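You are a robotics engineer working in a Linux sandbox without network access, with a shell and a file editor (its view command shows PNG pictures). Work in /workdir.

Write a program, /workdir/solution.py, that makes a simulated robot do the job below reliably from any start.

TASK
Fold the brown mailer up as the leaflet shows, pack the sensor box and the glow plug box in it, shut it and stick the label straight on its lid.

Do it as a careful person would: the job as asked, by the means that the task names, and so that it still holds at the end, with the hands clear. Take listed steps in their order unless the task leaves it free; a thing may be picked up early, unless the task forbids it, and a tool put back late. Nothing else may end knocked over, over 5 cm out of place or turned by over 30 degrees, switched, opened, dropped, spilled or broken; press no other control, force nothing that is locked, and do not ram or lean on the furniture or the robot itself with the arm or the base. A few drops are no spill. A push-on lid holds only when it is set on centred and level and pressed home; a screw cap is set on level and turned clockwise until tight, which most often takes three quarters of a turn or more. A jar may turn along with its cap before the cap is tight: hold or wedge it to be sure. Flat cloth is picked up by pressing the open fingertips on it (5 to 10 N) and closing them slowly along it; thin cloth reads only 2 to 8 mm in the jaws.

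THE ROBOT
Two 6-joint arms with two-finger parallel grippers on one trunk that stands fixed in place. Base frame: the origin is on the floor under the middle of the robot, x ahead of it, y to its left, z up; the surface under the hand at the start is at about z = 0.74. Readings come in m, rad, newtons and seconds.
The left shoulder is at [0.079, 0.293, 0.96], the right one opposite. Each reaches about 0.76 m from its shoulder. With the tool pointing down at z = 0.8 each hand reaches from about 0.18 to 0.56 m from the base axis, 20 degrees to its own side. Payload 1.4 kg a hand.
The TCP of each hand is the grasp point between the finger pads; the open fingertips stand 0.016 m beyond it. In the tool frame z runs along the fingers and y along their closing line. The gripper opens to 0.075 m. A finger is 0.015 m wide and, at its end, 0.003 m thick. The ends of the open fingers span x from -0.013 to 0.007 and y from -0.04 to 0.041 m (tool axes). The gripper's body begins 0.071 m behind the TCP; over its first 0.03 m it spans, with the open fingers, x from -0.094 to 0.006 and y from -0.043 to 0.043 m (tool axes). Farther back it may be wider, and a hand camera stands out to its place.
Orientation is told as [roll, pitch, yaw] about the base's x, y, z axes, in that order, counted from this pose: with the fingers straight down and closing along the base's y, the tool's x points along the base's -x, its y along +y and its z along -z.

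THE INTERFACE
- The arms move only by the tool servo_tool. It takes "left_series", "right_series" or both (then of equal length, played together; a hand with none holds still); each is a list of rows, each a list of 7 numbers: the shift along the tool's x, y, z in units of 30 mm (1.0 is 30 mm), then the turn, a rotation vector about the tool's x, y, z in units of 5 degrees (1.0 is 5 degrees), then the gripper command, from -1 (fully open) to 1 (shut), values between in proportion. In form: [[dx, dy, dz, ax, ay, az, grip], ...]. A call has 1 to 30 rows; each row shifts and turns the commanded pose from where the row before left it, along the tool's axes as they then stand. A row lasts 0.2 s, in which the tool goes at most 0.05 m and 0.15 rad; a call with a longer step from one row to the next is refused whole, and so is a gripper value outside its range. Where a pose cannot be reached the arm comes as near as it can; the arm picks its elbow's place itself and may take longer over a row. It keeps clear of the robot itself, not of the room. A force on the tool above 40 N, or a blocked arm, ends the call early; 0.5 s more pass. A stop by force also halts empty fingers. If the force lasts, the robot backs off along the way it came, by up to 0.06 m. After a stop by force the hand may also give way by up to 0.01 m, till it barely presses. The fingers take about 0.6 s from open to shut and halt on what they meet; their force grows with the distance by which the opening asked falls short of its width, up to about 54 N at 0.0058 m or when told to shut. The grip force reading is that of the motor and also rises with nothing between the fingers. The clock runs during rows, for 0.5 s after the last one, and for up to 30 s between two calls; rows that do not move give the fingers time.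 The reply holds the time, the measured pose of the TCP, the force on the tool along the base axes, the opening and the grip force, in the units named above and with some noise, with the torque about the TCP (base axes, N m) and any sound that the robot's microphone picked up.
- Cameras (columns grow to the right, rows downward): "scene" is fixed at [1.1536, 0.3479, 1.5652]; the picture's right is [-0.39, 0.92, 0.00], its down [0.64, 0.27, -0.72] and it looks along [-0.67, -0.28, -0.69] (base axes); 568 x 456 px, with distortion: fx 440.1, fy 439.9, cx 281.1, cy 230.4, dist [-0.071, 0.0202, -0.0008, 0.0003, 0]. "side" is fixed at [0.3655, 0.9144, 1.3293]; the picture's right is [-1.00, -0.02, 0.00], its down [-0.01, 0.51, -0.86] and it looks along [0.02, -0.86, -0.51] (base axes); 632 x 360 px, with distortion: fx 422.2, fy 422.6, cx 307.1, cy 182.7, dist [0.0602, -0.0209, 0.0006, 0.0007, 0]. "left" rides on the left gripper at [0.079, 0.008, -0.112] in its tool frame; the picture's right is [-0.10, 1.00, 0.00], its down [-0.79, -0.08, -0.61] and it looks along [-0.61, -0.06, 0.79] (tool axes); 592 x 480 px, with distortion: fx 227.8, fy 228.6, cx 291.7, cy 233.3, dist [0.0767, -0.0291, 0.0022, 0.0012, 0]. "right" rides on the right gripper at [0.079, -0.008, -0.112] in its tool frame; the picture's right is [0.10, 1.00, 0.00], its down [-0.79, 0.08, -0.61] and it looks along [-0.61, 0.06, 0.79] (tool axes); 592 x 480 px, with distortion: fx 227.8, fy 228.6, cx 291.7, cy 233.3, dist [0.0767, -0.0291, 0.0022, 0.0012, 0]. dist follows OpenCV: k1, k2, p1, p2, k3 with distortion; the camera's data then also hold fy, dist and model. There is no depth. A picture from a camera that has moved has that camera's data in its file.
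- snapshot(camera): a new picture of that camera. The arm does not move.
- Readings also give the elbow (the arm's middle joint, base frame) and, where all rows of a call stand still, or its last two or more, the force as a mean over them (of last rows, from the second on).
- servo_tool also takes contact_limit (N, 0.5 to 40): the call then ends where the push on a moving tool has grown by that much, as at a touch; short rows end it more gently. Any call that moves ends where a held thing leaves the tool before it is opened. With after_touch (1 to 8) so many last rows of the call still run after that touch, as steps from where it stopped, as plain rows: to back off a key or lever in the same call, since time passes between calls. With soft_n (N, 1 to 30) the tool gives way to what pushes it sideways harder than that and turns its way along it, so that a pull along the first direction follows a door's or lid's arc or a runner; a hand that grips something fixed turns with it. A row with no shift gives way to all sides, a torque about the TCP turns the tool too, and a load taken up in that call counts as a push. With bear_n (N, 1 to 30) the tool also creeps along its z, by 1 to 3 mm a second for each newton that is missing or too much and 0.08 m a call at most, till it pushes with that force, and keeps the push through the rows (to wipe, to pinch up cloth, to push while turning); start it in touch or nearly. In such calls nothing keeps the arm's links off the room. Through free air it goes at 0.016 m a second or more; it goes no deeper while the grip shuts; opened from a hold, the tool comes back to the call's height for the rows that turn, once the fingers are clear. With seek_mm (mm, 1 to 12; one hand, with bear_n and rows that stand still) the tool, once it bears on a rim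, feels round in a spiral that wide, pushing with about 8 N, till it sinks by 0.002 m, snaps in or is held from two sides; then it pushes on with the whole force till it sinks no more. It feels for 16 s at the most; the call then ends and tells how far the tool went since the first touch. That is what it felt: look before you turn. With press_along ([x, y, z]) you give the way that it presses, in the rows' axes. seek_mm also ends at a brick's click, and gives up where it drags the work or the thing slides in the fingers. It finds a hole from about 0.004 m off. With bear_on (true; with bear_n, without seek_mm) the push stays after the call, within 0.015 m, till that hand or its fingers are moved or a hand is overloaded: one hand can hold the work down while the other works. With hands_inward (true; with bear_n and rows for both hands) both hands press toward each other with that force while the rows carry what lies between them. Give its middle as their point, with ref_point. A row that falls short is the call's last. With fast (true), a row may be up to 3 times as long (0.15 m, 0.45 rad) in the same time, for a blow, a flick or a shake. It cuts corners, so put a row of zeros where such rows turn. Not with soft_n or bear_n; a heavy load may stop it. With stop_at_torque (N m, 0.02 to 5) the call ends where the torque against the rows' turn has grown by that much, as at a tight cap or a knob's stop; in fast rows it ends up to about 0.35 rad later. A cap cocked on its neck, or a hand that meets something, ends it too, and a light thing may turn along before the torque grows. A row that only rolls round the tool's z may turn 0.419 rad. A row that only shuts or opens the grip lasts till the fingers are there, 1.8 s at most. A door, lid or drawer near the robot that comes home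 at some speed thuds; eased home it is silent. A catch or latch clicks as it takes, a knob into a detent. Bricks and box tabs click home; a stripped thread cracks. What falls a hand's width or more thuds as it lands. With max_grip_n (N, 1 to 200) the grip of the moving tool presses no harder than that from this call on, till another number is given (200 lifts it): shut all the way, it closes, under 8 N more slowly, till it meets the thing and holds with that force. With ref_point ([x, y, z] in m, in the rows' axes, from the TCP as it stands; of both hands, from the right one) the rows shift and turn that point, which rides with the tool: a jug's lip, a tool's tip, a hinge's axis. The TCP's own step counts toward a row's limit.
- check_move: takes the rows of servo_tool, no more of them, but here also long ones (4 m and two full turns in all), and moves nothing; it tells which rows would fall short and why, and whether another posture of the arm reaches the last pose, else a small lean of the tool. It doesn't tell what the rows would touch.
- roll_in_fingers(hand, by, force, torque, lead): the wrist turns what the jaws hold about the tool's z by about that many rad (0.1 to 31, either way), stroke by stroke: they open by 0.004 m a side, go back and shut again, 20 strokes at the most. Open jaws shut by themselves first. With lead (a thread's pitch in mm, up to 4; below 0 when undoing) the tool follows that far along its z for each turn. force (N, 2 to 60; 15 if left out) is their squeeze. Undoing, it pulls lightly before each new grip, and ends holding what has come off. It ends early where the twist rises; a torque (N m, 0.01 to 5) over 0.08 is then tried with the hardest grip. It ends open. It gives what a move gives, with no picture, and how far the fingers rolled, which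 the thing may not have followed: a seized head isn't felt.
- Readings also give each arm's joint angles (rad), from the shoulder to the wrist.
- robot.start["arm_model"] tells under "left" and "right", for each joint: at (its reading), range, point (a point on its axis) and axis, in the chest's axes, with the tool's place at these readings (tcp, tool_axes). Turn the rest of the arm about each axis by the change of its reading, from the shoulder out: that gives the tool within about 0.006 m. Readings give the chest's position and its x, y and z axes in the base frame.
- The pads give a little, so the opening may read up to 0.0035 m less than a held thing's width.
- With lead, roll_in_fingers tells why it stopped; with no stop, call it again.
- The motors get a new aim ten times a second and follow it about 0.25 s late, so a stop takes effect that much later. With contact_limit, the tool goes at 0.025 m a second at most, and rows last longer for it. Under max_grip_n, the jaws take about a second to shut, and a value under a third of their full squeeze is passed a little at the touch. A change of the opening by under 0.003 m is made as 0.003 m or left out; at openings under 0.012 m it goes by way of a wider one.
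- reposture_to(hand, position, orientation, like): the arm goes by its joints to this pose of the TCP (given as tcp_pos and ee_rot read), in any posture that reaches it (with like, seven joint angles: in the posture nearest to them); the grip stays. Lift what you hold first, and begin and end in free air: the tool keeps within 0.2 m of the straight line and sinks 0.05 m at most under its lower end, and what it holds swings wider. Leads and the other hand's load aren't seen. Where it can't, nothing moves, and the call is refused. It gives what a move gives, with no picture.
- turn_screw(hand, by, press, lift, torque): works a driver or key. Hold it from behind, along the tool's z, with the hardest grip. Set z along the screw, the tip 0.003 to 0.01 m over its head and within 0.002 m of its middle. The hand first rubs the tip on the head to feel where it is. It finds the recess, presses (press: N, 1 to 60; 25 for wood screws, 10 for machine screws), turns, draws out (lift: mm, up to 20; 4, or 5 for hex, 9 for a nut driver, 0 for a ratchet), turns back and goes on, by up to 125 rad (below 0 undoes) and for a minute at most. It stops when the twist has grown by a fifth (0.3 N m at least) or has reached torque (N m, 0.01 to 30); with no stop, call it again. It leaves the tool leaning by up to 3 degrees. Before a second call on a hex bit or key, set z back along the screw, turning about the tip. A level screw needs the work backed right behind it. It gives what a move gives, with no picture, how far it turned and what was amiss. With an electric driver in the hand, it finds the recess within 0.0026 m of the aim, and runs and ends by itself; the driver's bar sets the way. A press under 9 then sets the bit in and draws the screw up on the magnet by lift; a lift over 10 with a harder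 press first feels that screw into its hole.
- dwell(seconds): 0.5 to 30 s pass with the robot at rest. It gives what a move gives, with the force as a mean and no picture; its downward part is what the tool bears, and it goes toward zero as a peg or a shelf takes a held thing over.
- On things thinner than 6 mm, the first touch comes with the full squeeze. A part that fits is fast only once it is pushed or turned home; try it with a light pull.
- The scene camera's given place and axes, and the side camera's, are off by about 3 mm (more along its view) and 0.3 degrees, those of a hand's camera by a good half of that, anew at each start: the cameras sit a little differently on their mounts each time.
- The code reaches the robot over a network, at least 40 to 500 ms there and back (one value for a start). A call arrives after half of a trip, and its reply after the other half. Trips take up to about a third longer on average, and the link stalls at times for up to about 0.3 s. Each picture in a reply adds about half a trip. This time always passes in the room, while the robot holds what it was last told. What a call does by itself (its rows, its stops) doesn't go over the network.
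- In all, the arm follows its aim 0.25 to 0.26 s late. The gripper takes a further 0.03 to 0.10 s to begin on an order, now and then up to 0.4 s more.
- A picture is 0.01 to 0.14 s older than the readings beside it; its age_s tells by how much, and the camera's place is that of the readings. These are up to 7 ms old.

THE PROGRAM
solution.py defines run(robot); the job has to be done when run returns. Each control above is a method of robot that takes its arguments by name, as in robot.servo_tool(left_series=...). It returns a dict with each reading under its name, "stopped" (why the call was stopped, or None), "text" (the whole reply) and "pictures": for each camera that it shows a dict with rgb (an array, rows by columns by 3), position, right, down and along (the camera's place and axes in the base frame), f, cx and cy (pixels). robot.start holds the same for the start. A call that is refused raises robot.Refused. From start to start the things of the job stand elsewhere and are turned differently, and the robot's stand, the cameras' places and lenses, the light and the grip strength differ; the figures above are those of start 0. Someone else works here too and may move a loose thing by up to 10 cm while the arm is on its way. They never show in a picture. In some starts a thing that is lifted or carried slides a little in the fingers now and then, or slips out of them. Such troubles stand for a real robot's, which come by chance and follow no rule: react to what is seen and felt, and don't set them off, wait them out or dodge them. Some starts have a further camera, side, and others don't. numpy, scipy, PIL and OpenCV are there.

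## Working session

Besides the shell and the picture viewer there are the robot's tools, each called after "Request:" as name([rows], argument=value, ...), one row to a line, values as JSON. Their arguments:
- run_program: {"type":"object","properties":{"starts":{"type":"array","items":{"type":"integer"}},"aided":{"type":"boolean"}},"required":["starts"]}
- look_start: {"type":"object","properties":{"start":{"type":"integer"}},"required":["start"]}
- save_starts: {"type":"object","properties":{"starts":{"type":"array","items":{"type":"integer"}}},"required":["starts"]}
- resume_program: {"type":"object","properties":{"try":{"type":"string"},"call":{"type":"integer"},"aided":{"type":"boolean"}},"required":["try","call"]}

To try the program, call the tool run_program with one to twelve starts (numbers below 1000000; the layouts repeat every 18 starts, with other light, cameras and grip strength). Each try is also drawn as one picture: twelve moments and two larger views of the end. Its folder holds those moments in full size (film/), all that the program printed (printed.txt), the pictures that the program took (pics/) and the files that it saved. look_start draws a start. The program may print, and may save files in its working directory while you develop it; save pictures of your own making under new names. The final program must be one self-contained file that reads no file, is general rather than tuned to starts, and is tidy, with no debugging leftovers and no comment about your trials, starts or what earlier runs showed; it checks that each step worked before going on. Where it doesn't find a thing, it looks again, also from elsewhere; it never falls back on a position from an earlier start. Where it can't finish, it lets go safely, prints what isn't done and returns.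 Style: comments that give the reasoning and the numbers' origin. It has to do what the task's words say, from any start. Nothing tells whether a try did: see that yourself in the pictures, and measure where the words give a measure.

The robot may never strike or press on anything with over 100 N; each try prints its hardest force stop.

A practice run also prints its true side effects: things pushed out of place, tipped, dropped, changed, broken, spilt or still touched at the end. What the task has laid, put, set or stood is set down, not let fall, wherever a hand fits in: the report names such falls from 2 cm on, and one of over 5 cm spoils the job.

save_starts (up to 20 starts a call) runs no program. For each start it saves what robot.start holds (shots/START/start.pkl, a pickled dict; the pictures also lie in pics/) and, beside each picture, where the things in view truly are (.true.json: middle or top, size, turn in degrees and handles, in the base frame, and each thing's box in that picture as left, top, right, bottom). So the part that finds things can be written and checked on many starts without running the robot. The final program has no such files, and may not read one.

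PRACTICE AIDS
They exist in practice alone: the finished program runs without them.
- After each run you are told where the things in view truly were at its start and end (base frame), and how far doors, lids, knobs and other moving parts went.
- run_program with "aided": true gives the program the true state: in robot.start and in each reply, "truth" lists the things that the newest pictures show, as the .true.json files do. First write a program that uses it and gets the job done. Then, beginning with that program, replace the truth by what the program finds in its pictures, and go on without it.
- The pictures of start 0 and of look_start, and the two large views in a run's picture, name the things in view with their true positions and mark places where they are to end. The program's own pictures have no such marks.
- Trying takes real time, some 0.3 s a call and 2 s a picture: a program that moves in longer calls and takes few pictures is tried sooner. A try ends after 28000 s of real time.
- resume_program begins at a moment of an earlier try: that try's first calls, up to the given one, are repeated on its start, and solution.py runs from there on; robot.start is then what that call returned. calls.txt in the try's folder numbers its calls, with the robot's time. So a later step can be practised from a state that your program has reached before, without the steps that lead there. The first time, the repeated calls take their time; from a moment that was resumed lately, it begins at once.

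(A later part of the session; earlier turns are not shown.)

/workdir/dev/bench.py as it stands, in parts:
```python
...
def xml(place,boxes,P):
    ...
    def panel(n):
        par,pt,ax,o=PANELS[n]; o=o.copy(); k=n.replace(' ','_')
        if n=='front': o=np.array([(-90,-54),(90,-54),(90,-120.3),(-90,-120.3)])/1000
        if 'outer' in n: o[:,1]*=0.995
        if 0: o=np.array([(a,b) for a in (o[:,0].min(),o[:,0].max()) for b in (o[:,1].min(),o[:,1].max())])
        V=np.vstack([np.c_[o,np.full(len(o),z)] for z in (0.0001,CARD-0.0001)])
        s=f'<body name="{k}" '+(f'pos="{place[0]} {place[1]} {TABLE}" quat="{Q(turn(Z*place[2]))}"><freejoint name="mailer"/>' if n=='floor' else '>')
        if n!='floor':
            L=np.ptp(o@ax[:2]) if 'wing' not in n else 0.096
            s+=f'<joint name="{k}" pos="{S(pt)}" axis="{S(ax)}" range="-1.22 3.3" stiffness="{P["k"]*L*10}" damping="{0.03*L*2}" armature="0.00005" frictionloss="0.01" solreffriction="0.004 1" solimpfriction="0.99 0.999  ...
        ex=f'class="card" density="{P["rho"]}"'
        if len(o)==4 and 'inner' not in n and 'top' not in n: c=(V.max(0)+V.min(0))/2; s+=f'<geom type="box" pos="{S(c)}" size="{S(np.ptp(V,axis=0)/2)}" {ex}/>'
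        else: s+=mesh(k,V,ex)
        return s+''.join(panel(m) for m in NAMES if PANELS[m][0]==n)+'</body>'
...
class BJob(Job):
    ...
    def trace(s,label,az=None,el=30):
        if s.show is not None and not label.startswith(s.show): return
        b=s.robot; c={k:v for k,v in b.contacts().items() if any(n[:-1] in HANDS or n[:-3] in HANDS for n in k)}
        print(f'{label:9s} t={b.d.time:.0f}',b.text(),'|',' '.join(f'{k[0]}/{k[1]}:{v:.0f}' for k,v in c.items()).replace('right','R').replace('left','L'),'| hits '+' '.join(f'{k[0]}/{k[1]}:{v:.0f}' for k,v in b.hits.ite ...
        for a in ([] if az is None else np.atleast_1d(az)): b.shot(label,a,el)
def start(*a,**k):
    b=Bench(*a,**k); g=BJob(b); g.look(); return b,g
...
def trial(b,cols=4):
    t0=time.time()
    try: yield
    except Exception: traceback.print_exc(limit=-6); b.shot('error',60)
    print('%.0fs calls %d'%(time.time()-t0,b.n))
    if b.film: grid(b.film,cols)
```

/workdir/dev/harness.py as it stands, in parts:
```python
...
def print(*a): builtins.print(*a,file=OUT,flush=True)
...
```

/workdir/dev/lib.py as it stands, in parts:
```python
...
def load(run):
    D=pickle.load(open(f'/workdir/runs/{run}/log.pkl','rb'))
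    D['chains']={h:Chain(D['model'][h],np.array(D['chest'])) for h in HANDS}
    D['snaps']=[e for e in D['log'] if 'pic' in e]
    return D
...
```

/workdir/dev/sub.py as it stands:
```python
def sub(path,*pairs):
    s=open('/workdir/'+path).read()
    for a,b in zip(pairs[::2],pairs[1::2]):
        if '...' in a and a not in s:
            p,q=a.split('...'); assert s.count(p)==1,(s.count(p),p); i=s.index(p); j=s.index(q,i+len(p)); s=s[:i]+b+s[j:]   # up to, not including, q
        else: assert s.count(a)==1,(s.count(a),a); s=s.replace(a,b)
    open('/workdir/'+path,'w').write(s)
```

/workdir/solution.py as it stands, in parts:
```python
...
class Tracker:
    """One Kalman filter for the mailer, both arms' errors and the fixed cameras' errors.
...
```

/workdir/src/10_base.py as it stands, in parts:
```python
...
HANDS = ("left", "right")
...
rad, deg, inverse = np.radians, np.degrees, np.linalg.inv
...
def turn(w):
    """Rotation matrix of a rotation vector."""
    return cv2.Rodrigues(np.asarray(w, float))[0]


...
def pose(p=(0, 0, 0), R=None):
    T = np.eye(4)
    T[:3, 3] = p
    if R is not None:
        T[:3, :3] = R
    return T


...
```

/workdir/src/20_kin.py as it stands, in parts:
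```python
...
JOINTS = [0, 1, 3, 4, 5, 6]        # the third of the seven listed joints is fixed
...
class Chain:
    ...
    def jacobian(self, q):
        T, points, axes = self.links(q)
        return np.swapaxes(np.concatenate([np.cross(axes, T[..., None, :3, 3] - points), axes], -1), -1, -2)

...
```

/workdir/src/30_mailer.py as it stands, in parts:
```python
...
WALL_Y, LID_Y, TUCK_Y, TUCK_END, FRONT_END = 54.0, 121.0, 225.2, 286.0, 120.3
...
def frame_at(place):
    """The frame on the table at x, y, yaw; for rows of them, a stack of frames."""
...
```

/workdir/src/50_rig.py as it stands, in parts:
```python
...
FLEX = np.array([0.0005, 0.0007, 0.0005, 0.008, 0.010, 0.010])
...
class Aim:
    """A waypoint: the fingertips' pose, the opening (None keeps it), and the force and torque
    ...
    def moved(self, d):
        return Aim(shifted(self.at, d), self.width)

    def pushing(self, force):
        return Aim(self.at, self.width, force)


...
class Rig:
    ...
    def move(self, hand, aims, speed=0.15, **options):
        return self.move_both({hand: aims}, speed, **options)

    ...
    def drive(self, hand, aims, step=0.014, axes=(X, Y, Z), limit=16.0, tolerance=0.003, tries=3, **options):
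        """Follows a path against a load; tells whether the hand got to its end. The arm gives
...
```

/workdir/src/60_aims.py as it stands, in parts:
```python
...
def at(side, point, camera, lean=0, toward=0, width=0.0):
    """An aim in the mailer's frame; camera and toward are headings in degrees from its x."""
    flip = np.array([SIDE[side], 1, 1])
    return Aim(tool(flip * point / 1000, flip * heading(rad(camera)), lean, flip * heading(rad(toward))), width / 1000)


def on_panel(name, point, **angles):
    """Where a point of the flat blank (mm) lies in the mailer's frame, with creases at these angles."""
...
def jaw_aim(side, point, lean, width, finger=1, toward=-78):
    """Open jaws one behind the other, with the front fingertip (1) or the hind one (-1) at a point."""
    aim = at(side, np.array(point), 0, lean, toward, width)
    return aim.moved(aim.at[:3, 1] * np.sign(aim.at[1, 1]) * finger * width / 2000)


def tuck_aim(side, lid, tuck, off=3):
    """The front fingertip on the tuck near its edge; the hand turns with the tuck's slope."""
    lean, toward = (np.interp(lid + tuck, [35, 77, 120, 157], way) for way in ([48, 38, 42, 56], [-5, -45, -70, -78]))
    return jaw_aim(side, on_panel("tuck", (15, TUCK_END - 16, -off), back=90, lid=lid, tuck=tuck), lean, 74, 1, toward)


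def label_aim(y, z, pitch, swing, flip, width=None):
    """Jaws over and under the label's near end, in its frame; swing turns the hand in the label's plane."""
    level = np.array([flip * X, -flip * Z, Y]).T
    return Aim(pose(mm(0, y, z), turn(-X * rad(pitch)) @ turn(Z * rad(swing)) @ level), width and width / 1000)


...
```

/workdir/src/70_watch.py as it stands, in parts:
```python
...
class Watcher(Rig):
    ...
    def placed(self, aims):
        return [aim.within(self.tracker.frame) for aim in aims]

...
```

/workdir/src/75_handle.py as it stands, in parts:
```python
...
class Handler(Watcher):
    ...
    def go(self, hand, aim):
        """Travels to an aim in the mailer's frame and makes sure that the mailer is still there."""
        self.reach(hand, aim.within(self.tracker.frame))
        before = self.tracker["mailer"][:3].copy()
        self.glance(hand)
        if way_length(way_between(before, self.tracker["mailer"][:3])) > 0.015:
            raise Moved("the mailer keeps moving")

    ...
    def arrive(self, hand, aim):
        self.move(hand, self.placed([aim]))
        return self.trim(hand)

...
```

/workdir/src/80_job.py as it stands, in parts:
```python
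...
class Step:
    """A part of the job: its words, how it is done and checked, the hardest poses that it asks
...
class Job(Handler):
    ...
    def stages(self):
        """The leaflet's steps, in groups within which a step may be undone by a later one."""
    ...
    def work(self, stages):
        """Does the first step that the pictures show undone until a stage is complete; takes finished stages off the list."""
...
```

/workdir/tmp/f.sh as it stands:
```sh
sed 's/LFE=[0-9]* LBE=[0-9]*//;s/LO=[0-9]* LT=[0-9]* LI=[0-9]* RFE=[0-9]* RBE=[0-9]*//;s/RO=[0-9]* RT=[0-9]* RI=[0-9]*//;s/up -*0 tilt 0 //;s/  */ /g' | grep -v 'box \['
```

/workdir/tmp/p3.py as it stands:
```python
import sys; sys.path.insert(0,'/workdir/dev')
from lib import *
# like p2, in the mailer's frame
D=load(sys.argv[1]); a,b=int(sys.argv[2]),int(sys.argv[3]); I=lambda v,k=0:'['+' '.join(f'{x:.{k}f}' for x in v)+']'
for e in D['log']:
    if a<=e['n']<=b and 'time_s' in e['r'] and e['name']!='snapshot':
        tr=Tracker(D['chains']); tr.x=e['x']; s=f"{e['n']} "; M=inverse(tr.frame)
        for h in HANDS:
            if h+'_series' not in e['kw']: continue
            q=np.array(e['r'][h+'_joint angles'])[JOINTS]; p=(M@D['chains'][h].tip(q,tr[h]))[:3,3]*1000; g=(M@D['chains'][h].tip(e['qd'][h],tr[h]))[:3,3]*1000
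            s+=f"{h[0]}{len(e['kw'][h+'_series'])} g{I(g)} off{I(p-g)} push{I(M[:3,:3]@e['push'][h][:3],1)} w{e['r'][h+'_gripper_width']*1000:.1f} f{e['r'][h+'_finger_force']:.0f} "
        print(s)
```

```bash
cd /workdir && python3 tmp/p3.py 054_start7 83 87; echo; python3 tmp/p3.py 054_start7 95 99; echo; python3 tmp/p3.py 054_start7 208 213; echo;  python3 tmp/p3.py 054_start7 221 226; echo; python3 tmp/p3.py 054_start7 314 318; echo; python3 tmp/p3.py 054_start7 135 141; grep -n "def start" -A14 dev/reach.py | cut -c1-220; grep -n "mf" dev/bench.py | cut -c1-220 | head -3
```

```text
84 l5 g[-125 -0 3] off[4 -2 -0] push[0.0 0.0 -11.0] w4.4 f0 r5 g[55 0 3] off[9 -2 -2] push[0.0 0.0 -11.0] w3.6 f0 
85 l13 g[-21 -67 3] off[2 -1 1] push[4.3 -0.9 -11.0] w4.4 f0 r13 g[64 92 3] off[8 1 -2] push[-0.7 4.3 -11.0] w3.8 f0 
86 l6 g[-20 -66 54] off[-0 1 1] push[0.0 0.0 0.0] w4.4 f0 r6 g[69 91 54] off[-1 -2 2] push[0.0 0.0 0.0] w4.0 f0 

95 l4 g[-55 173 3] off[-2 -5 1] push[0.0 0.0 -11.0] w4.4 f0 r4 g[125 -0 3] off[7 -11 -1] push[0.0 0.0 -11.0] w3.8 f0 
96 l12 g[-131 107 3] off[-6 -0 1] push[-2.2 -3.8 -11.0] w4.4 f0 r12 g[118 83 3] off[1 -9 -1] push[-1.6 4.1 -11.0] w3.8 f0 
97 l1 g[-131 107 3] off[-6 -3 -0] push[-1.6 -4.2 -11.0] w4.4 f0 r1 g[118 83 3] off[1 -5 -0] push[-1.5 4.9 -11.0] w3.8 f0 
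98 l6 g[-136 110 56] off[-0 1 0] push[0.0 0.0 0.0] w4.4 f0 r6 g[117 76 54] off[-1 -2 2] push[0.0 0.0 0.0] w4.0 f0 

208 l5 g[55 173 3] off[-6 -3 -2] push[0.0 0.0 -11.0] w2.9 f0 r5 g[-125 -0 3] off[-3 -10 -2] push[0.0 0.0 -11.0] w3.8 f0 
209 l7 g[45 176 3] off[-2 -5 -3] push[-4.3 0.8 -11.0] w2.5 f0 r7 g[-108 -21 3] off[-9 1 -2] push[2.9 -3.3 -11.0] w3.6 f0 
210 l1 g[45 176 3] off[-2 -6 -3] push[-4.8 1.2 -11.0] w2.5 f0 r1 g[-108 -21 3] off[-7 -1 -2] push[3.8 -3.7 -11.0] w3.6 f0 
211 l1 g[45 176 3] off[-2 -4 -2] push[-5.1 1.7 -11.0] w2.5 f0 r1 g[-108 -21 3] off[-5 -3 -2] push[4.6 -4.1 -11.0] w3.6 f0 
212 l7 g[49 173 55] off[2 -2 -3] push[0.0 0.0 0.0] w3.4 f0 r7 g[-114 -18 55] off[-2 1 -0] push[0.0 0.0 0.0] w4.0 f0 

221 l5 g[55 173 3] off[-6 -3 -2] push[0.0 0.0 -11.0] w3.2 f0 r5 g[-125 -0 3] off[-1 -10 -2] push[0.0 0.0 -11.0] w3.8 f0 
222 l6 g[47 177 3] off[-2 -6 -3] push[-4.2 1.3 -11.0] w2.5 f0 r6 g[-109 -18 3] off[-11 3 -1] push[3.0 -3.2 -11.0] w3.6 f0 
223 l1 g[47 177 3] off[-2 -5 -3] push[-4.6 1.8 -11.0] w2.5 f0 r1 g[-109 -18 3] off[-9 1 -1] push[4.1 -3.8 -11.0] w3.6 f0 
224 l1 g[47 177 3] off[-4 -3 -3] push[-5.0 2.3 -11.0] w2.5 f0 r1 g[-109 -18 3] off[-4 -2 -2] push[5.1 -4.3 -11.0] w3.6 f0 
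225 l7 g[49 173 55] off[3 -1 -3] push[0.0 0.0 0.0] w3.4 f0 r7 g[-115 -15 55] off[-1 2 1] push[0.0 0.0 0.0] w4.0 f0 

314 l5 g[-195 -0 3] off[-11 -0 1] push[0.0 0.0 -11.0] w4.2 f0 r5 g[-0 -0 3] off[-5 -10 -1] push[0.0 0.0 -11.0] w6.1 f0 
315 l7 g[-195 -47 3] off[-6 19 1] push[0.5 -4.4 -11.0] w3.6 f0 r7 g[-6 2 3] off[-6 -9 -1] push[-4.2 1.2 -11.0] w5.9 f0 
316 l1 g[-195 -47 3] off[-7 -3 2] push[0.8 -7.3 -11.0] w4.0 f0 r1 g[-6 2 3] off[-6 -9 -1] push[-4.0 1.8 -11.0] w6.1 f0 
317 l7 g[-200 -48 56] off[1 -2 3] push[0.0 0.0 0.0] w4.0 f0 r7 g[-9 -6 55] off[-1 -1 -2] push[0.0 0.0 0.0] w6.1 f0 

135 l2 g[-40 -86 10] off[-1 3 -5] push[0.0 0.0 0.0] w75.0 f0 
136 l1 g[-40 -86 10] off[-5 1 -5] push[-0.1 -0.4 2.5] w75.0 f0 
137 l1 g[-40 -86 10] off[-3 0 -4] push[0.1 -0.5 4.0] w75.0 f0 
138 l6 g[-40 -86 2] off[1 0 -1] push[0.0 0.0 -18.0] w74.8 f0 
139 l1 g[-40 -86 2] off[0 0 -1] push[0.0 0.0 -18.0] w67.2 f7 
140 l14 g[-40 -72 23] off[1 -0 -3] push[-0.0 2.7 -19.0] w61.1 f0 
55:<default class="arm"><geom rgba=".35 .35 .38 1" friction="{P["mf"]}"/></default></default><asset>{"".join(A)}</asset>
59:PAR=dict(k=0.15,rho=170,mt=0.4,mc=0.4,mf=0.6,jf=0.9,ks=1.0,share=0.55)
```

```bash
cd /workdir && cat > dev/drags.py <<'E'
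import sys; sys.path.insert(0,'/workdir/dev')
from lib import *
for run in sys.argv[1:]:
    D=load(run); L=D['log']; last=None; cur=None; print('--',run)
    for e in L:
        if e['name']=='snapshot':
            for t in e['truth'] or []:
                if t['name']=='brown mailer':
                    F=frame_at([*t['centre'][:2],rad(t['yaw'])])
                    if cur and len(cur)>1:
                        s=f"{cur[0]['n']} "
                        for h in HANDS:
                            tr=Tracker(D['chains']); tr.x=cur[0]['x']; ch=D['chains'][h]
                            def tip(c):
                                q=np.array(c['r'][h+'_joint angles'])[JOINTS]; return ch.tip(q-ch.jacobian(q).T@c['push'][h]*FLEX,tr[h])
                            A,B=tip(cur[0]),tip(cur[-1]); d=(B-A)[:2,3]; m=(F@inverse(last)@A-A)[:2,3]
                            up=lambda T: deg(np.arcsin(T[2,:2]))
                            s+=f"| {h[0]} way {np.linalg.norm(d)*1000:3.0f} follow {m@d/(d@d):5.2f} tiltx {-up(B)[0]:3.0f} y {up(A)[1]:3.0f},{up(B)[1]:3.0f} "
                        print(s)
                    cur=None; last=F
        elif e['name']=='servo_tool' and len(e['kw'])>=2 and all(h+'_series' in e['kw'] and e['push'][h][2]<-4 for h in HANDS): cur=(cur or [])+[e]
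E
python3 dev/drags.py 051_start0 051_start7 051_start13 052_start7 052_start13 054_start0 054_start7
```

```text
-- 051_start0
85 | l way 216 follow  0.91 tiltx  24 y   0, -0 | r way 194 follow  0.83 tiltx  26 y   1, -1 
97 | l way  37 follow  0.89 tiltx  25 y   0,  0 | r way  50 follow  0.79 tiltx  12 y -20,-21 
-- 051_start7
82 | l way 105 follow  0.72 tiltx  26 y  -0, -1 | r way  76 follow  0.78 tiltx  12 y -21,-22 
94 | l way 120 follow  0.56 tiltx   2 y  -1,  0 | r way  41 follow  0.72 tiltx  11 y  20, 22 
105 | l way  33 follow  0.35 tiltx  27 y  -1, -0 | r way  12 follow  0.42 tiltx  25 y  -1,  2 
118 | l way 145 follow  0.17 tiltx  26 y  -0, -1 | r way  35 follow  0.78 tiltx  24 y  -0,  1 
129 | l way 105 follow  0.68 tiltx  25 y  -0, -0 | r way  59 follow  0.81 tiltx  18 y  17, 17 
232 | l way  68 follow  0.79 tiltx  -0 y  -0,  0 | r way  33 follow  0.71 tiltx  12 y  20, 22 
-- 051_start13
83 | l way  73 follow  0.86 tiltx   0 y  -1,  0 | r way 128 follow  0.83 tiltx  -2 y   0,  1 
97 | l way 191 follow  0.38 tiltx  15 y  20, 20 | r way  67 follow  0.94 tiltx  -1 y  -0,  1 
111 | l way 116 follow  0.88 tiltx  13 y  21, 22 | r way  36 follow  0.93 tiltx  25 y  -0,  1 
-- 052_start7
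80 | l way 150 follow  0.40 tiltx  26 y  -0, -0 | r way  77 follow  0.84 tiltx  13 y -21,-21 
91 | l way 131 follow  0.39 tiltx   1 y  -0, -0 | r way  33 follow  0.78 tiltx  12 y -21,-21 
102 | l way  96 follow  0.27 tiltx  26 y  -0, -0 | r way  46 follow  0.77 tiltx  22 y -11,-12 
113 | l way  86 follow  0.43 tiltx  26 y  -0, -0 | r way  26 follow  0.89 tiltx  19 y  14, 16 
124 | l way 131 follow  0.31 tiltx  14 y  20, 21 | r way  77 follow  0.78 tiltx  12 y -22,-22 
136 | l way 117 follow  0.21 tiltx  13 y  21, 21 | r way  17 follow  0.79 tiltx  19 y  16, 16 
150 | l way  86 follow  0.64 tiltx  13 y  21, 22 | r way  16 follow  0.82 tiltx  26 y  -0, -0 
210 | l way  50 follow  0.86 tiltx  12 y -20,-21 | r way  73 follow  0.80 tiltx  23 y -12,-13 
222 | l way   8 follow  0.62 tiltx  11 y -21,-21 | r way  14 follow  0.51 tiltx  13 y -21,-22 
234 | l way   1 follow -0.00 tiltx  11 y -21,-22 | r way   9 follow  0.00 tiltx  13 y -21,-21 
247 | l way   2 follow -0.00 tiltx  10 y -21,-21 | r way   6 follow  0.00 tiltx  13 y -21,-22 
259 | l way   1 follow -0.00 tiltx  10 y -20,-21 | r way   7 follow  0.00 tiltx  13 y -21,-22 
271 | l way   1 follow -0.00 tiltx  11 y -21,-21 | r way  10 follow  0.00 tiltx  13 y -21,-22 
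284 | l way   1 follow -0.00 tiltx  11 y -20,-21 | r way   5 follow  0.00 tiltx  13 y -21,-22 
296 | l way   1 follow -0.00 tiltx  11 y -21,-21 | r way  11 follow  0.00 tiltx  13 y -21,-22 
309 | l way   2 follow -0.00 tiltx  10 y -21,-21 | r way   5 follow  0.00 tiltx  13 y -21,-22 
325 | l way   3 follow -0.00 tiltx  11 y -20,-21 | r way  10 follow  0.00 tiltx  13 y -21,-22 
338 | l way   4 follow -0.00 tiltx  11 y -20,-21 | r way  10 follow  0.00 tiltx  13 y -21,-22 
351 | l way   4 follow -0.00 tiltx  11 y -20,-21 | r way  11 follow  0.00 tiltx  13 y -21,-22 
364 | l way   3 follow -0.00 tiltx  11 y -21,-21 | r way  11 follow  0.00 tiltx  13 y -21,-22 
377 | l way   2 follow -0.00 tiltx  11 y -20,-21 | r way   7 follow  0.00 tiltx  13 y -21,-22 
389 | l way   2 follow -0.00 tiltx  10 y -21,-22 | r way   6 follow  0.00 tiltx  14 y -21,-22 
401 | l way   1 follow -0.00 tiltx  11 y -21,-21 | r way   5 follow  0.00 tiltx  13 y -21,-22 
413 | l way   3 follow -0.00 tiltx  11 y -20,-21 | r way   7 follow  0.00 tiltx  13 y -21,-22 
425 | l way   2 follow -0.00 tiltx  11 y -21,-21 | r way   4 follow  0.00 tiltx  13 y -21,-22 
440 | l way   2 follow -0.00 tiltx  11 y -20,-21 | r way   3 follow  0.00 tiltx  13 y -21,-22 
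453 | l way   2 follow -0.00 tiltx  11 y -20,-22 | r way  12 follow  0.00 tiltx  13 y -20,-22 
466 | l way   2 follow -0.00 tiltx  11 y -21,-21 | r way  11 follow  0.00 tiltx  13 y -21,-22 
479 | l way   4 follow -0.00 tiltx  11 y -21,-21 | r way  11 follow  0.00 tiltx  13 y -21,-22 
492 | l way   2 follow -0.00 tiltx  11 y -20,-21 | r way  10 follow  0.00 tiltx  13 y -21,-22 
505 | l way   2 follow -0.00 tiltx  11 y -21,-21 | r way  14 follow  0.00 tiltx  12 y -20,-22 
518 | l way   1 follow -0.00 tiltx  11 y -21,-21 | r way   8 follow  0.00 tiltx  13 y -21,-21 
531 | l way   3 follow -0.00 tiltx  11 y -21,-21 | r way  11 follow  0.00 tiltx  13 y -21,-22 
544 | l way   2 follow  1.18 tiltx  10 y -21,-21 | r way  12 follow  0.13 tiltx  13 y -20,-21 
561 | l way   3 follow -0.00 tiltx  11 y -20,-21 | r way   9 follow  0.00 tiltx  13 y -21,-22 
574 | l way   2 follow -0.00 tiltx  11 y -21,-21 | r way  11 follow  0.00 tiltx  13 y -20,-21 
587 | l way   1 follow -0.00 tiltx  11 y -21,-21 | r way  11 follow  0.00 tiltx  13 y -21,-22 
600 | l way   2 follow -0.00 tiltx  11 y -20,-21 | r way   7 follow  0.00 tiltx  13 y -21,-21 
613 | l way   1 follow -0.00 tiltx  10 y -21,-21 | r way  11 follow  0.00 tiltx  13 y -21,-21 
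626 | l way   3 follow -0.00 tiltx  11 y -21,-21 | r way   8 follow  0.00 tiltx  13 y -21,-21 
639 | l way   3 follow -0.00 tiltx  11 y -21,-21 | r way   5 follow  0.00 tiltx  13 y -21,-22 
652 | l way   3 follow -0.00 tiltx  11 y -20,-21 | r way   7 follow  0.00 tiltx  13 y -21,-21 
666 | l way   3 follow -0.00 tiltx  11 y -21,-21 | r way   6 follow  0.00 tiltx  13 y -21,-22 
-- 052_start13
105 | l way 148 follow  0.86 tiltx  14 y  21, 22 | r way  89 follow  0.88 tiltx   0 y   1,  0 
117 | l way 187 follow  0.55 tiltx  14 y  21, 21 | r way 108 follow  0.94 tiltx  25 y  -1, -0 
131 | l way  83 follow  0.95 tiltx  27 y  -0, -1 | r way  63 follow  0.91 tiltx  24 y  -0,  0 
-- 054_start0
89 | l way 156 follow  0.88 tiltx  25 y   1, -2 | r way 191 follow  0.67 tiltx  25 y   0,  2 
103 | l way  42 follow  1.02 tiltx  23 y  -0, -1 | r way  59 follow  0.80 tiltx  25 y   0, -0 
-- 054_start7
84 | l way 120 follow  0.57 tiltx   0 y  -1, -1 | r way  93 follow  0.83 tiltx  12 y -21,-20 
95 | l way 101 follow  0.81 tiltx  26 y  -0,  1 | r way  86 follow  0.81 tiltx  11 y  19, 21 
107 | l way 141 follow  0.47 tiltx  11 y  21, 23 | r way  50 follow  0.83 tiltx  10 y  20, 19 
196 | l way  54 follow  0.89 tiltx  11 y -21,-21 | r way 104 follow  0.73 tiltx  22 y -11,-12 
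208 | l way   4 follow -0.20 tiltx  11 y -21,-22 | r way  17 follow  0.06 tiltx  13 y -21,-22 
221 | l way   5 follow  0.31 tiltx  11 y -21,-22 | r way  13 follow  0.22 tiltx  13 y -21,-22 
234 | l way   3 follow -0.00 tiltx  11 y -21,-23 | r way  12 follow  0.00 tiltx  13 y -21,-22 
300 | l way  53 follow  0.28 tiltx   8 y  20, 24 | r way  12 follow  0.34 tiltx  11 y -21,-21 
314 | l way  48 follow  0.08 tiltx  24 y  -1,  0 | r way   6 follow  0.09 tiltx  24 y  -0, -0 
326 | l way  44 follow  0.09 tiltx  25 y  -1,  0 | r way   7 follow  0.06 tiltx  23 y  -0, -0 
338 | l way  36 follow  0.08 tiltx  24 y  -1,  1 | r way   4 follow  0.28 tiltx  24 y  -0, -0 
350 | l way  36 follow  0.10 tiltx  25 y  -1,  0 | r way   4 follow -0.03 tiltx  23 y  -0,  0 
362 | l way  58 follow -0.05 tiltx  30 y  -0, -4 | r way   7 follow  0.36 tiltx  24 y  -0,  1 
376 | l way  39 follow  0.31 tiltx  26 y  -0,  0 | r way   7 follow  0.74 tiltx  23 y  -1, -0 
```

```bash
cd /workdir && python3 tmp/p3.py 054_start7 247 276 | sed 's/ w.*//' > tmp/o1.txt; python3 tmp/p3.py 054_start0 161 190 | sed 's/ w.*//' > tmp/o2.txt; paste tmp/o1.txt tmp/o2.txt; grep -n "def start" -A12 dev/bench.py dev/reach.py | cut -c1-260; grep -n "def trial" -A8 dev/*.py | cut -c1-200
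```

```text
247 l10 g[-80 290 56] off[1 -0 -3] push[0.0 0.0 0.0]	161 l17 g[-80 290 56] off[-3 -2 -4] push[0.0 0.0 0.0]
248 l2 g[-80 290 56] off[1 -0 1] push[0.0 0.0 0.0]	163 l2 g[-80 290 6] off[-4 -3 -4] push[0.0 0.0 0.0]
250 l2 g[-80 290 6] off[-2 -3 -3] push[0.0 0.0 0.0]	164 l1 g[-80 290 6] off[-3 -2 -3] push[0.3 0.5 0.9]
251 l1 g[-80 290 6] off[-2 -2 -4] push[-0.0 0.6 0.7]	165 l1 g[-80 290 6] off[0 -0 -2] push[0.4 0.9 1.7]
252 l1 g[-80 290 6] off[-1 -1 -1] push[0.0 0.9 1.4]	166 l1 g[-73 282 5] off[1 1 1] push[0.1 1.1 2.4]
253 l1 g[-72 282 5] off[3 3 4] push[0.1 1.1 1.8]	167 l1 g[-65 274 4] off[1 2 4] push[0.2 0.9 2.2]
254 l1 g[-65 274 4] off[-1 4 2] push[-0.1 0.7 1.2]	168 l1 g[-65 272 15] off[0 2 3] push[0.7 0.3 1.1]
255 l1 g[-64 272 15] off[-1 4 -2] push[0.4 0.0 0.7]	169 l1 g[-64 271 27] off[-0 3 -0] push[1.2 -0.2 0.4]
256 l1 g[-64 271 27] off[-1 5 2] push[0.8 -0.6 0.8]	170 l1 g[-65 265 37] off[1 4 1] push[1.4 -0.7 0.3]
257 l1 g[-65 265 37] off[0 7 1] push[1.4 -1.5 0.3]	171 l1 g[-65 260 47] off[1 6 -0] push[1.8 -1.5 -0.2]
258 l1 g[-65 260 47] off[1 7 -0] push[1.7 -2.8 -0.1]	172 l1 g[-66 254 57] off[1 5 1] push[2.0 -2.6 -0.4]
259 l1 g[-66 254 57] off[0 -2 0] push[2.0 -4.0 -0.3]	173 l1 g[-67 240 59] off[4 3 0] push[2.3 -3.6 -0.9]
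260 l1 g[-66 240 59] off[-2 -6 0] push[1.8 -3.9 -0.1]	174 l1 g[-67 226 61] off[1 1 1] push[1.7 -4.0 -0.7]
261 l1 g[-67 226 61] off[1 -5 -0] push[2.1 -3.2 -0.0]	175 l1 g[-68 213 62] off[1 1 1] push[1.9 -4.5 -1.1]
262 l1 g[-67 213 62] off[1 2 2] push[1.6 -2.3 0.5]	176 l1 g[-68 199 64] off[1 0 -1] push[1.9 -4.9 -1.3]
263 l1 g[-68 199 64] off[5 13 5] push[2.0 -2.9 -0.1]	177 l1 g[-68 192 74] off[-0 -4 -0] push[1.7 -4.9 -0.9]
264 l1 g[-68 192 74] off[5 11 4] push[2.3 -5.4 -1.5]	178 l1 g[-68 186 84] off[-1 -5 2] push[1.1 -4.2 -0.3]
265 l1 g[-68 186 84] off[3 -16 10] push[2.5 -7.6 -2.7]	179 l1 g[-68 179 94] off[-1 -5 0] push[0.9 -3.3 -0.2]
266 l1 g[-68 179 94] off[2 -11 1] push[1.3 -5.2 -3.5]	180 l1 g[-68 167 102] off[0 -2 1] push[0.5 -2.4 0.3]
267 l1 g[-68 167 102] off[0 -5 -2] push[-0.1 -3.1 -2.8]	181 l1 g[-68 156 111] off[0 -1 2] push[0.4 -2.2 0.3]
268 l1 g[-68 156 111] off[-4 -3 -3] push[-1.0 -2.0 -2.0]	182 l1 g[-68 144 119] off[-0 -0 -1] push[0.6 -2.4 -0.2]
269 l1 g[-68 144 119] off[-7 -2 -6] push[-0.7 -1.6 -1.6]	183 l1 g[-67 134 116] off[-0 -1 1] push[0.4 -2.3 0.3]
270 l2 g[-67 134 116] off[-8 0 -2] push[0.3 -1.4 -0.8]	184 l1 g[-67 125 113] off[-1 0 0] push[0.5 -2.3 0.2]
271 l2 g[-67 125 114] off[-1 -1 1] push[2.9 -2.4 -1.6]	185 l1 g[-66 116 111] off[-0 -1 0] push[0.8 -2.6 0.0]
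272 l1 g[-66 116 111] off[2 1 0] push[3.5 -2.6 -2.0]	186 l1 g[-66 108 107] off[0 -2 1] push[0.8 -2.6 0.1]
273 l1 g[-65 108 107] off[3 3 2] push[3.1 -2.8 -2.1]	187 l1 g[-65 101 103] off[0 -1 1] push[0.5 -2.0 0.2]
274 l1 g[-65 101 103] off[2 2 2] push[2.9 -3.4 -2.6]	188 l1 g[-64 93 98] off[1 1 1] push[0.2 -1.7 0.3]
275 l1 g[-64 93 99] off[1 -8 -5] push[2.7 -4.0 -3.1]	189 l1 g[-64 86 94] off[-0 0 -1] push[0.3 -2.1 -0.0]
276 l2 g[-64 86 94] off[-0 -3 -4] push[0.8 -0.9 -0.9]	190 l1 g[-63 76 87] off[-1 0 -2] push[0.3 -2.2 0.2]
dev/bench.py:178:def start(*a,**k):
dev/bench.py-179-    b=Bench(*a,**k); g=BJob(b); g.look(); return b,g
dev/bench.py-180-def keep(b,g,name): pickle.dump((b.save(),{h:{k:v for k,v in a.__dict__.items() if k!='chain'} for h,a in g.arms.items()},g.tracker.x,g.reading,b.P,b.boxes0),open(f'/workdir/tmp/bench_{name}.pkl','wb'))
dev/bench.py-181-def again(name):
dev/bench.py-182-    st,arms,x,r,P,boxes=pickle.load(open(f'/workdir/tmp/bench_{name}.pkl','rb')); b,g=start(boxes=boxes,**P); b.load(st); g.tracker.x=x; g.reading=r
dev/bench.py-183-    for h in HANDS: g.arms[h].__dict__.update(arms[h])
dev/bench.py-184-    return b,g
dev/bench.py-185-import contextlib,traceback,time
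dev/bench.py-186-@contextlib.contextmanager
dev/bench.py-187-def trial(b,cols=4):
dev/bench.py-188-    t0=time.time()
dev/bench.py-189-    try: yield
dev/bench.py-190-    except Exception: traceback.print_exc(limit=-6); b.shot('error',60)
dev/bench.py:187:def trial(b,cols=4):
dev/bench.py-188-    t0=time.time()
dev/bench.py-189-    try: yield
dev/bench.py-190-    except Exception: traceback.print_exc(limit=-6); b.shot('error',60)
dev/bench.py-191-    print('%.0fs calls %d'%(time.time()-t0,b.n))
dev/bench.py-192-    if b.film: grid(b.film,cols)
```

```bash
cd /workdir && sed -n '59,70p;162,177p' dev/bench.py | cut -c1-260; cat tmp/b3.py; grep -n "^def " dev/reach.py | cut -c1-150
```

```text
PAR=dict(k=0.15,rho=170,mt=0.4,mc=0.4,mf=0.6,jf=0.9,ks=1.0,share=0.55)
class Bench:
    Refused=RuntimeError
    def __init__(s,place=(0.37,0,-90),angles={},boxes={},**P):
        s.P={**PAR,**P}; s.m=m=mujoco.MjModel.from_xml_string(xml((place[0],place[1],rad(place[2])),boxes,s.P)); s.d=d=mujoco.MjData(m); s.boxes=list(boxes); s.boxes0=boxes
        s.ch={h:Chain(MODEL[h],np.array(CHEST)) for h in HANDS}; s.ad={h:m.joint(h+'0').qposadr[0] for h in HANDS}
        s.cj=np.array([m.joint(n.replace(' ','_')).qposadr[0] for n in CREASES]); s.ci=np.array([m.joint(n.replace(' ','_')).id for n in CREASES]); s.k0=m.jnt_stiffness[s.ci].copy()
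        for n,a in angles.items():
            for k,c in enumerate(CREASES):
                if c==n or c.endswith(' '+n): d.qpos[s.cj[k]]=rad(a)
        m.qpos_spring[s.cj]=d.qpos[s.cj]; s.peak=0; m.dof_frictionloss[m.jnt_dofadr[s.ci]]=s.k0*rad(0.7)
        s.cmd={};s.aim={};s.w={};s.wt={}; s.locked=set(); s.n=0; s.film=[]; s.ren=None; s.hits={}
    noise=0
    def glance(s,h): s.look()
    def find_box(s,n): s.look()
    def find_label(s): s.labelled=True
    def look(s,*a,**k):
        x=s.robot.state()
        for n in s.robot.boxes if not len(s.arms['left'].load) else ():
            T=s.robot.body(n); h=np.array(BENCH_BOXES[n][0])/2000; s.things[n]=block(shifted(T,-h[2]*Z),h*[-1,-1,0],h*[1,1,2])
            if np.linalg.norm(T[:2,3]-x[:2])<0.08: del s.things[n]; s.packed[n]=place_of(inverse(s.robot.body('floor'))@T)
        s.tracker.x[:len(x)]=x+s.noise*np.r_[0.001,0.001,0.007,np.full(len(x)-3,0.03)]*np.random.randn(len(x))
    show=None
    def trace(s,label,az=None,el=30):
        if s.show is not None and not label.startswith(s.show): return
        b=s.robot; c={k:v for k,v in b.contacts().items() if any(n[:-1] in HANDS or n[:-3] in HANDS for n in k)}
        print(f'{label:9s} t={b.d.time:.0f}',b.text(),'|',' '.join(f'{k[0]}/{k[1]}:{v:.0f}' for k,v in c.items()).replace('right','R').replace('left','L'),'| hits '+' '.join(f'{k[0]}/{k[1]}:{v:.0f}' for k,v in b.hits.items()) if b.hits else ''); b.hits={}
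        for a in ([] if az is None else np.atleast_1d(az)): b.shot(label,a,el)
import sys; sys.path.insert(0,'/workdir/dev')
from reach import *
st=int(sys.argv[1]); T=truth_of(st); P=lambda t:[*t['centre'][:2],rad(t['yaw'])]
b,g=start((*T['brown mailer']['centre'][:2],T['brown mailer']['yaw']),{},{n:P(T[n]) for n in BOXES}); g.things['feeder']=feeder_of(st); g.show=('==','to ')
with trial(b): g.work(g.stages())
4:def frames(P):
7:def judge(hand,aim,P):
11:def table(needs,P):
15:def region(needs,yaws,xs=np.arange(0.46,0.27,-0.03),ys=np.arange(0.18,-0.13,-0.03)):
23:def mkstate(cx,cy,yaw,**ang):
30:def off_panel(C,name,T):
35:def rate(hand,Ts,states,width=0,skip=2,names=NAMES,other=None):
46:def search(hand,side,points,states,cams=range(-180,180,15),leans=range(0,70,8),tos=range(-180,180,15),top=5,need=(15,8,5,20,35),**k):
50:def truth_of(st): return {t['name']:t for f in glob.glob(f'/workdir/shots/{st}/pics/*.true.json') for t in json.load(open(f))['things']}
51:def feeder_of(st):
53:def table2(needs,P,things):
```

```bash
cd /workdir && cat > tmp/e.py <<'E'
import sys; sys.path.insert(0,'/workdir/dev')
from sub import sub
sub('src/60_aims.py',"def jaw_aim(...def label_aim(",'''def tuck_aim(lid, tuck, r=36, width=74, off=3):
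    """Jaws astride the tuck's crease: the front fingertip r mm along the tuck, the hind finger behind the lid."""
    axes = turn(X * rad(max(0, lid - 12))) @ at("right", Z, 0, np.interp(lid, [10, 60], [42, 10])).at[:3, :3]
    tip = on_panel("tuck", (15, TUCK_Y + r, -off), back=90, lid=lid, tuck=tuck)
    return Aim(pose((tip + axes[:, 1] * np.sign(axes[1, 1]) * width / 2) / 1000, axes), width / 1000)


# The tuck passes inside the front wall only when bent by 107 degrees, with the lid at about 56.
TUCK_IN = [(17, 78, 36, 74), (20, 95, 36, 70), (26, 108, 36, 44), (36, 118, 36, 40), (56, 117, 32, 35), (67, 112, 27, 28)]


def lid_press(y, z, lean, width, newtons):
    """The hind fingertip on the lid while the front one lets the tuck go."""
    aim = at("right", (15, y, z), 0, lean, -78, width)
    return aim.moved(-aim.at[:3, 1] * np.sign(aim.at[1, 1]) * width / 2000).pushing(-newtons * Z)


LID_DOWN = [lid_press(-27, 100, 20, 40, 2), lid_press(-32, 72, 12, 44, 8)]


''')
sub('src/80_job.py','''        first = tuck_aim("right", lid, tuck, off=16)...        self.trace("shut", 90, 3)''','''        first = tuck_aim(lid, tuck, off=16)
        self.go("right", first.moved(0.03 * Z))
        self.arrive("right", first)
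        way = [tuck_aim(lid, tuck)] + [tuck_aim(max(a, lid + 12), max(b, tuck), *rest) for a, b, *rest in TUCK_IN]
        self.drive("right", self.placed(way[:3]), limit=10, tries=1)
        self.trace("tuck", 90, 3)
        self.drive("right", self.placed(way[3:5]), limit=10, tries=2)
        self.trace("tuck", 90, 3)
        self.drive("right", self.placed(way[5:]), limit=10, tries=1)
        self.trace("pinch", 90, 3)
        self.move("right", self.placed(LID_DOWN), 0.05)
''','''right=[tuck_aim("right", -12, 48, 16)...            [Step("sticking''','''right=[tuck_aim(-3, 48, off=16).moved(0.03 * Z), *(tuck_aim(*p) for p in TUCK_IN[1::2]), LID_DOWN[1]])],
''')
sub('dev/bench.py','''stiffness="{P["k"]*L*10}"''','''stiffness="{P["k"]*L*10*(P.get("kl",1) if k=="lid" else 1)}"''')
E
python3 tmp/e.py; cat > tmp/b5.py <<'E'
import sys; sys.path.insert(0,'/workdir/dev')
from reach import *
for lid,tuck,P in eval(sys.argv[1]):
    b,g=start((0.385,0.08,-95),{'front':90,'back':90,'front ear':90,'back ear':90,'inner':90,'outer':90,'top':90,'tuck':tuck,'wing':96,'lid':lid},**P); g.show=('to ','tuck','pinch','shut'); print(lid,tuck,P)
    st=g.stages()[9][3]; st.tries=1
    with trial(b,4): g.work([[st]])
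E
F='s/ [LR][FBOTI][A-Z]*=[-0-9]*//g;s/up -*0 tilt 0//;s/L_[a-z]*\/L[ab]:[0-9]*//g'
(python3 tmp/b5.py "[(-2,46,dict(kl=1.9,mf=0.5)),(-2,46,dict(kl=1,mf=0.9)),(30,65,dict(kl=1.7))]" > tmp/o1.txt 2>&1 & python3 tmp/b5.py "[(-2,65,dict(kl=1.9,mf=0.9)),(-8,50,dict(kl=1,mf=0.4))]" > tmp/o2.txt 2>&1; wait); cat tmp/o1.txt tmp/o2.txt | sed "$F" | cut -c1-190
```

```text
Traceback (most recent call last):
  File "/workdir/dev/bench.py", line 189, in trial
    try: yield
         ^^^^^
  File "/workdir/tmp/b5.py", line 6, in <module>
    with trial(b,4): g.work([[st]])
                     ~~~~~~^^^^^^^^
  File "/workdir/src/80_job.py", line 300, in work
    raise Failed(f"{step.what} did not succeed")
lib.Failed: shutting the lid did not succeed
Traceback (most recent call last):
  File "/workdir/dev/bench.py", line 189, in trial
    try: yield
         ^^^^^
  File "/workdir/tmp/b5.py", line 6, in <module>
    with trial(b,4): g.work([[st]])
                     ~~~~~~^^^^^^^^
  File "/workdir/src/80_job.py", line 300, in work
    raise Failed(f"{step.what} did not succeed")
lib.Failed: shutting the lid did not succeed
Traceback (most recent call last):
  File "/workdir/dev/bench.py", line 189, in trial
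    try: yield
         ^^^^^
  File "/workdir/tmp/b5.py", line 6, in <module>
    with trial(b,4): g.work([[st]])
                     ~~~~~~^^^^^^^^
  File "/workdir/src/80_job.py", line 300, in work
    raise Failed(f"{step.what} did not succeed")
lib.Failed: shutting the lid did not succeed
-2 46 {'kl': 1.9, 'mf': 0.5}
to [387.5  60. ] -105 room 1.30 t=0 (385,80,-95)  front=90 back=90 tuck=46 LW=96 RW=96 |  
tuck      t=40 (389,59,-105)  front=90 back=90 lid=27 tuck=79 LW=96 RW=96 | tuck/Ra:5  
tuck      t=45 (389,59,-104)  front=90 back=83 lid=52 tuck=96 LW=96 RW=96 | tuck/Ra:7  
pinch     t=52 (394,57,-101)  front=89 back=83 lid=74 tuck=78 LW=96 RW=96 | tuck/Ra:2 tuck/Rb:6  
shut      t=55 (396,56,-99)  front=91 back=91 lid=86 tuck=61 LW=96 RW=96 | tuck/Rb:5  
12s calls 48
-2 46 {'kl': 1, 'mf': 0.9}
to [387.5  60. ] -105 room 1.30 t=0 (385,80,-95)  front=90 back=90 tuck=46 LW=96 RW=96 |  
tuck      t=40 (390,63,-105)  front=90 back=83 lid=36 tuck=73 LW=96 RW=96 | tuck/Ra:4  
tuck      t=45 (394,61,-102)  front=90 back=82 lid=53 tuck=93 LW=96 RW=96 | tuck/Ra:6  
pinch     t=52 (399,59,-99) up 5 tilt 3 front=90 back=85 lid=79 tuck=73 LW=96 RW=96 | lid/Rb:2 tuck/Ra:4  
shut      t=55 (399,59,-99)  front=91 back=91 lid=87 tuck=45 LW=96 RW=96 | lid/Rb:8  
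11s calls 48
30 65 {'kl': 1.7}
to [387.5  60. ] -105 room 1.30 t=0 (385,80,-95)  front=90 back=91 lid=30 tuck=65 LW=96 RW=96 |  
shutting the lid: the hands cannot move the mailer where it is needed
1s calls 0
Traceback (most recent call last):
  File "/workdir/dev/bench.py", line 189, in trial
    try: yield
         ^^^^^
  File "/workdir/tmp/b5.py", line 6, in <module>
    with trial(b,4): g.work([[st]])
                     ~~~~~~^^^^^^^^
  File "/workdir/src/80_job.py", line 300, in work
    raise Failed(f"{step.what} did not succeed")
lib.Failed: shutting the lid did not succeed
Traceback (most recent call last):
  File "/workdir/dev/bench.py", line 189, in trial
    try: yield
         ^^^^^
  File "/workdir/tmp/b5.py", line 6, in <module>
    with trial(b,4): g.work([[st]])
                     ~~~~~~^^^^^^^^
  File "/workdir/src/80_job.py", line 300, in work
    raise Failed(f"{step.what} did not succeed")
lib.Failed: shutting the lid did not succeed
-2 65 {'kl': 1.9, 'mf': 0.9}
to [387.5  60. ] -105 room 1.30 t=0 (385,80,-95)  front=90 back=90 tuck=65 LW=96 RW=96 |  
tuck      t=39 (391,64,-105)  front=90 back=91 lid=19 tuck=91 LW=96 RW=96 | tuck/Ra:3  
tuck      t=43 (391,64,-105)  front=90 back=88 lid=40 tuck=109 LW=96 RW=96 | tuck/Ra:5  
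pinch     t=50 (392,63,-105)  front=90 back=91 lid=65 tuck=116 LW=96 RW=96 | lid/Rb:10 tuck/Ra:7  
shut      t=53 (391,63,-104)  front=89 back=91 lid=92 tuck=87 LW=96 RW=96 | lid/Rb:6  
10s calls 46
-8 50 {'kl': 1, 'mf': 0.4}
to [387.5  60. ] -105 room 1.30 t=0 (385,80,-95)  front=90 back=90 lid=-8 tuck=50 LW=96 RW=96 |  
tuck      t=42 (388,58,-105)  front=90 back=91 lid=33 tuck=61 LW=96 RW=96 | tuck/Ra:3  
tuck      t=47 (389,58,-104)  front=90 back=83 lid=68 tuck=51 LW=96 RW=96 | lid/Ra:4  
pinch     t=53 (389,58,-104)  front=90 back=91 lid=83 tuck=51 LW=96 RW=96 | lid/Ra:2  
shut      t=56 (389,58,-104)  front=91 back=91 lid=87 tuck=46 LW=96 RW=96 | lid/Rb:8  
11s calls 45
```

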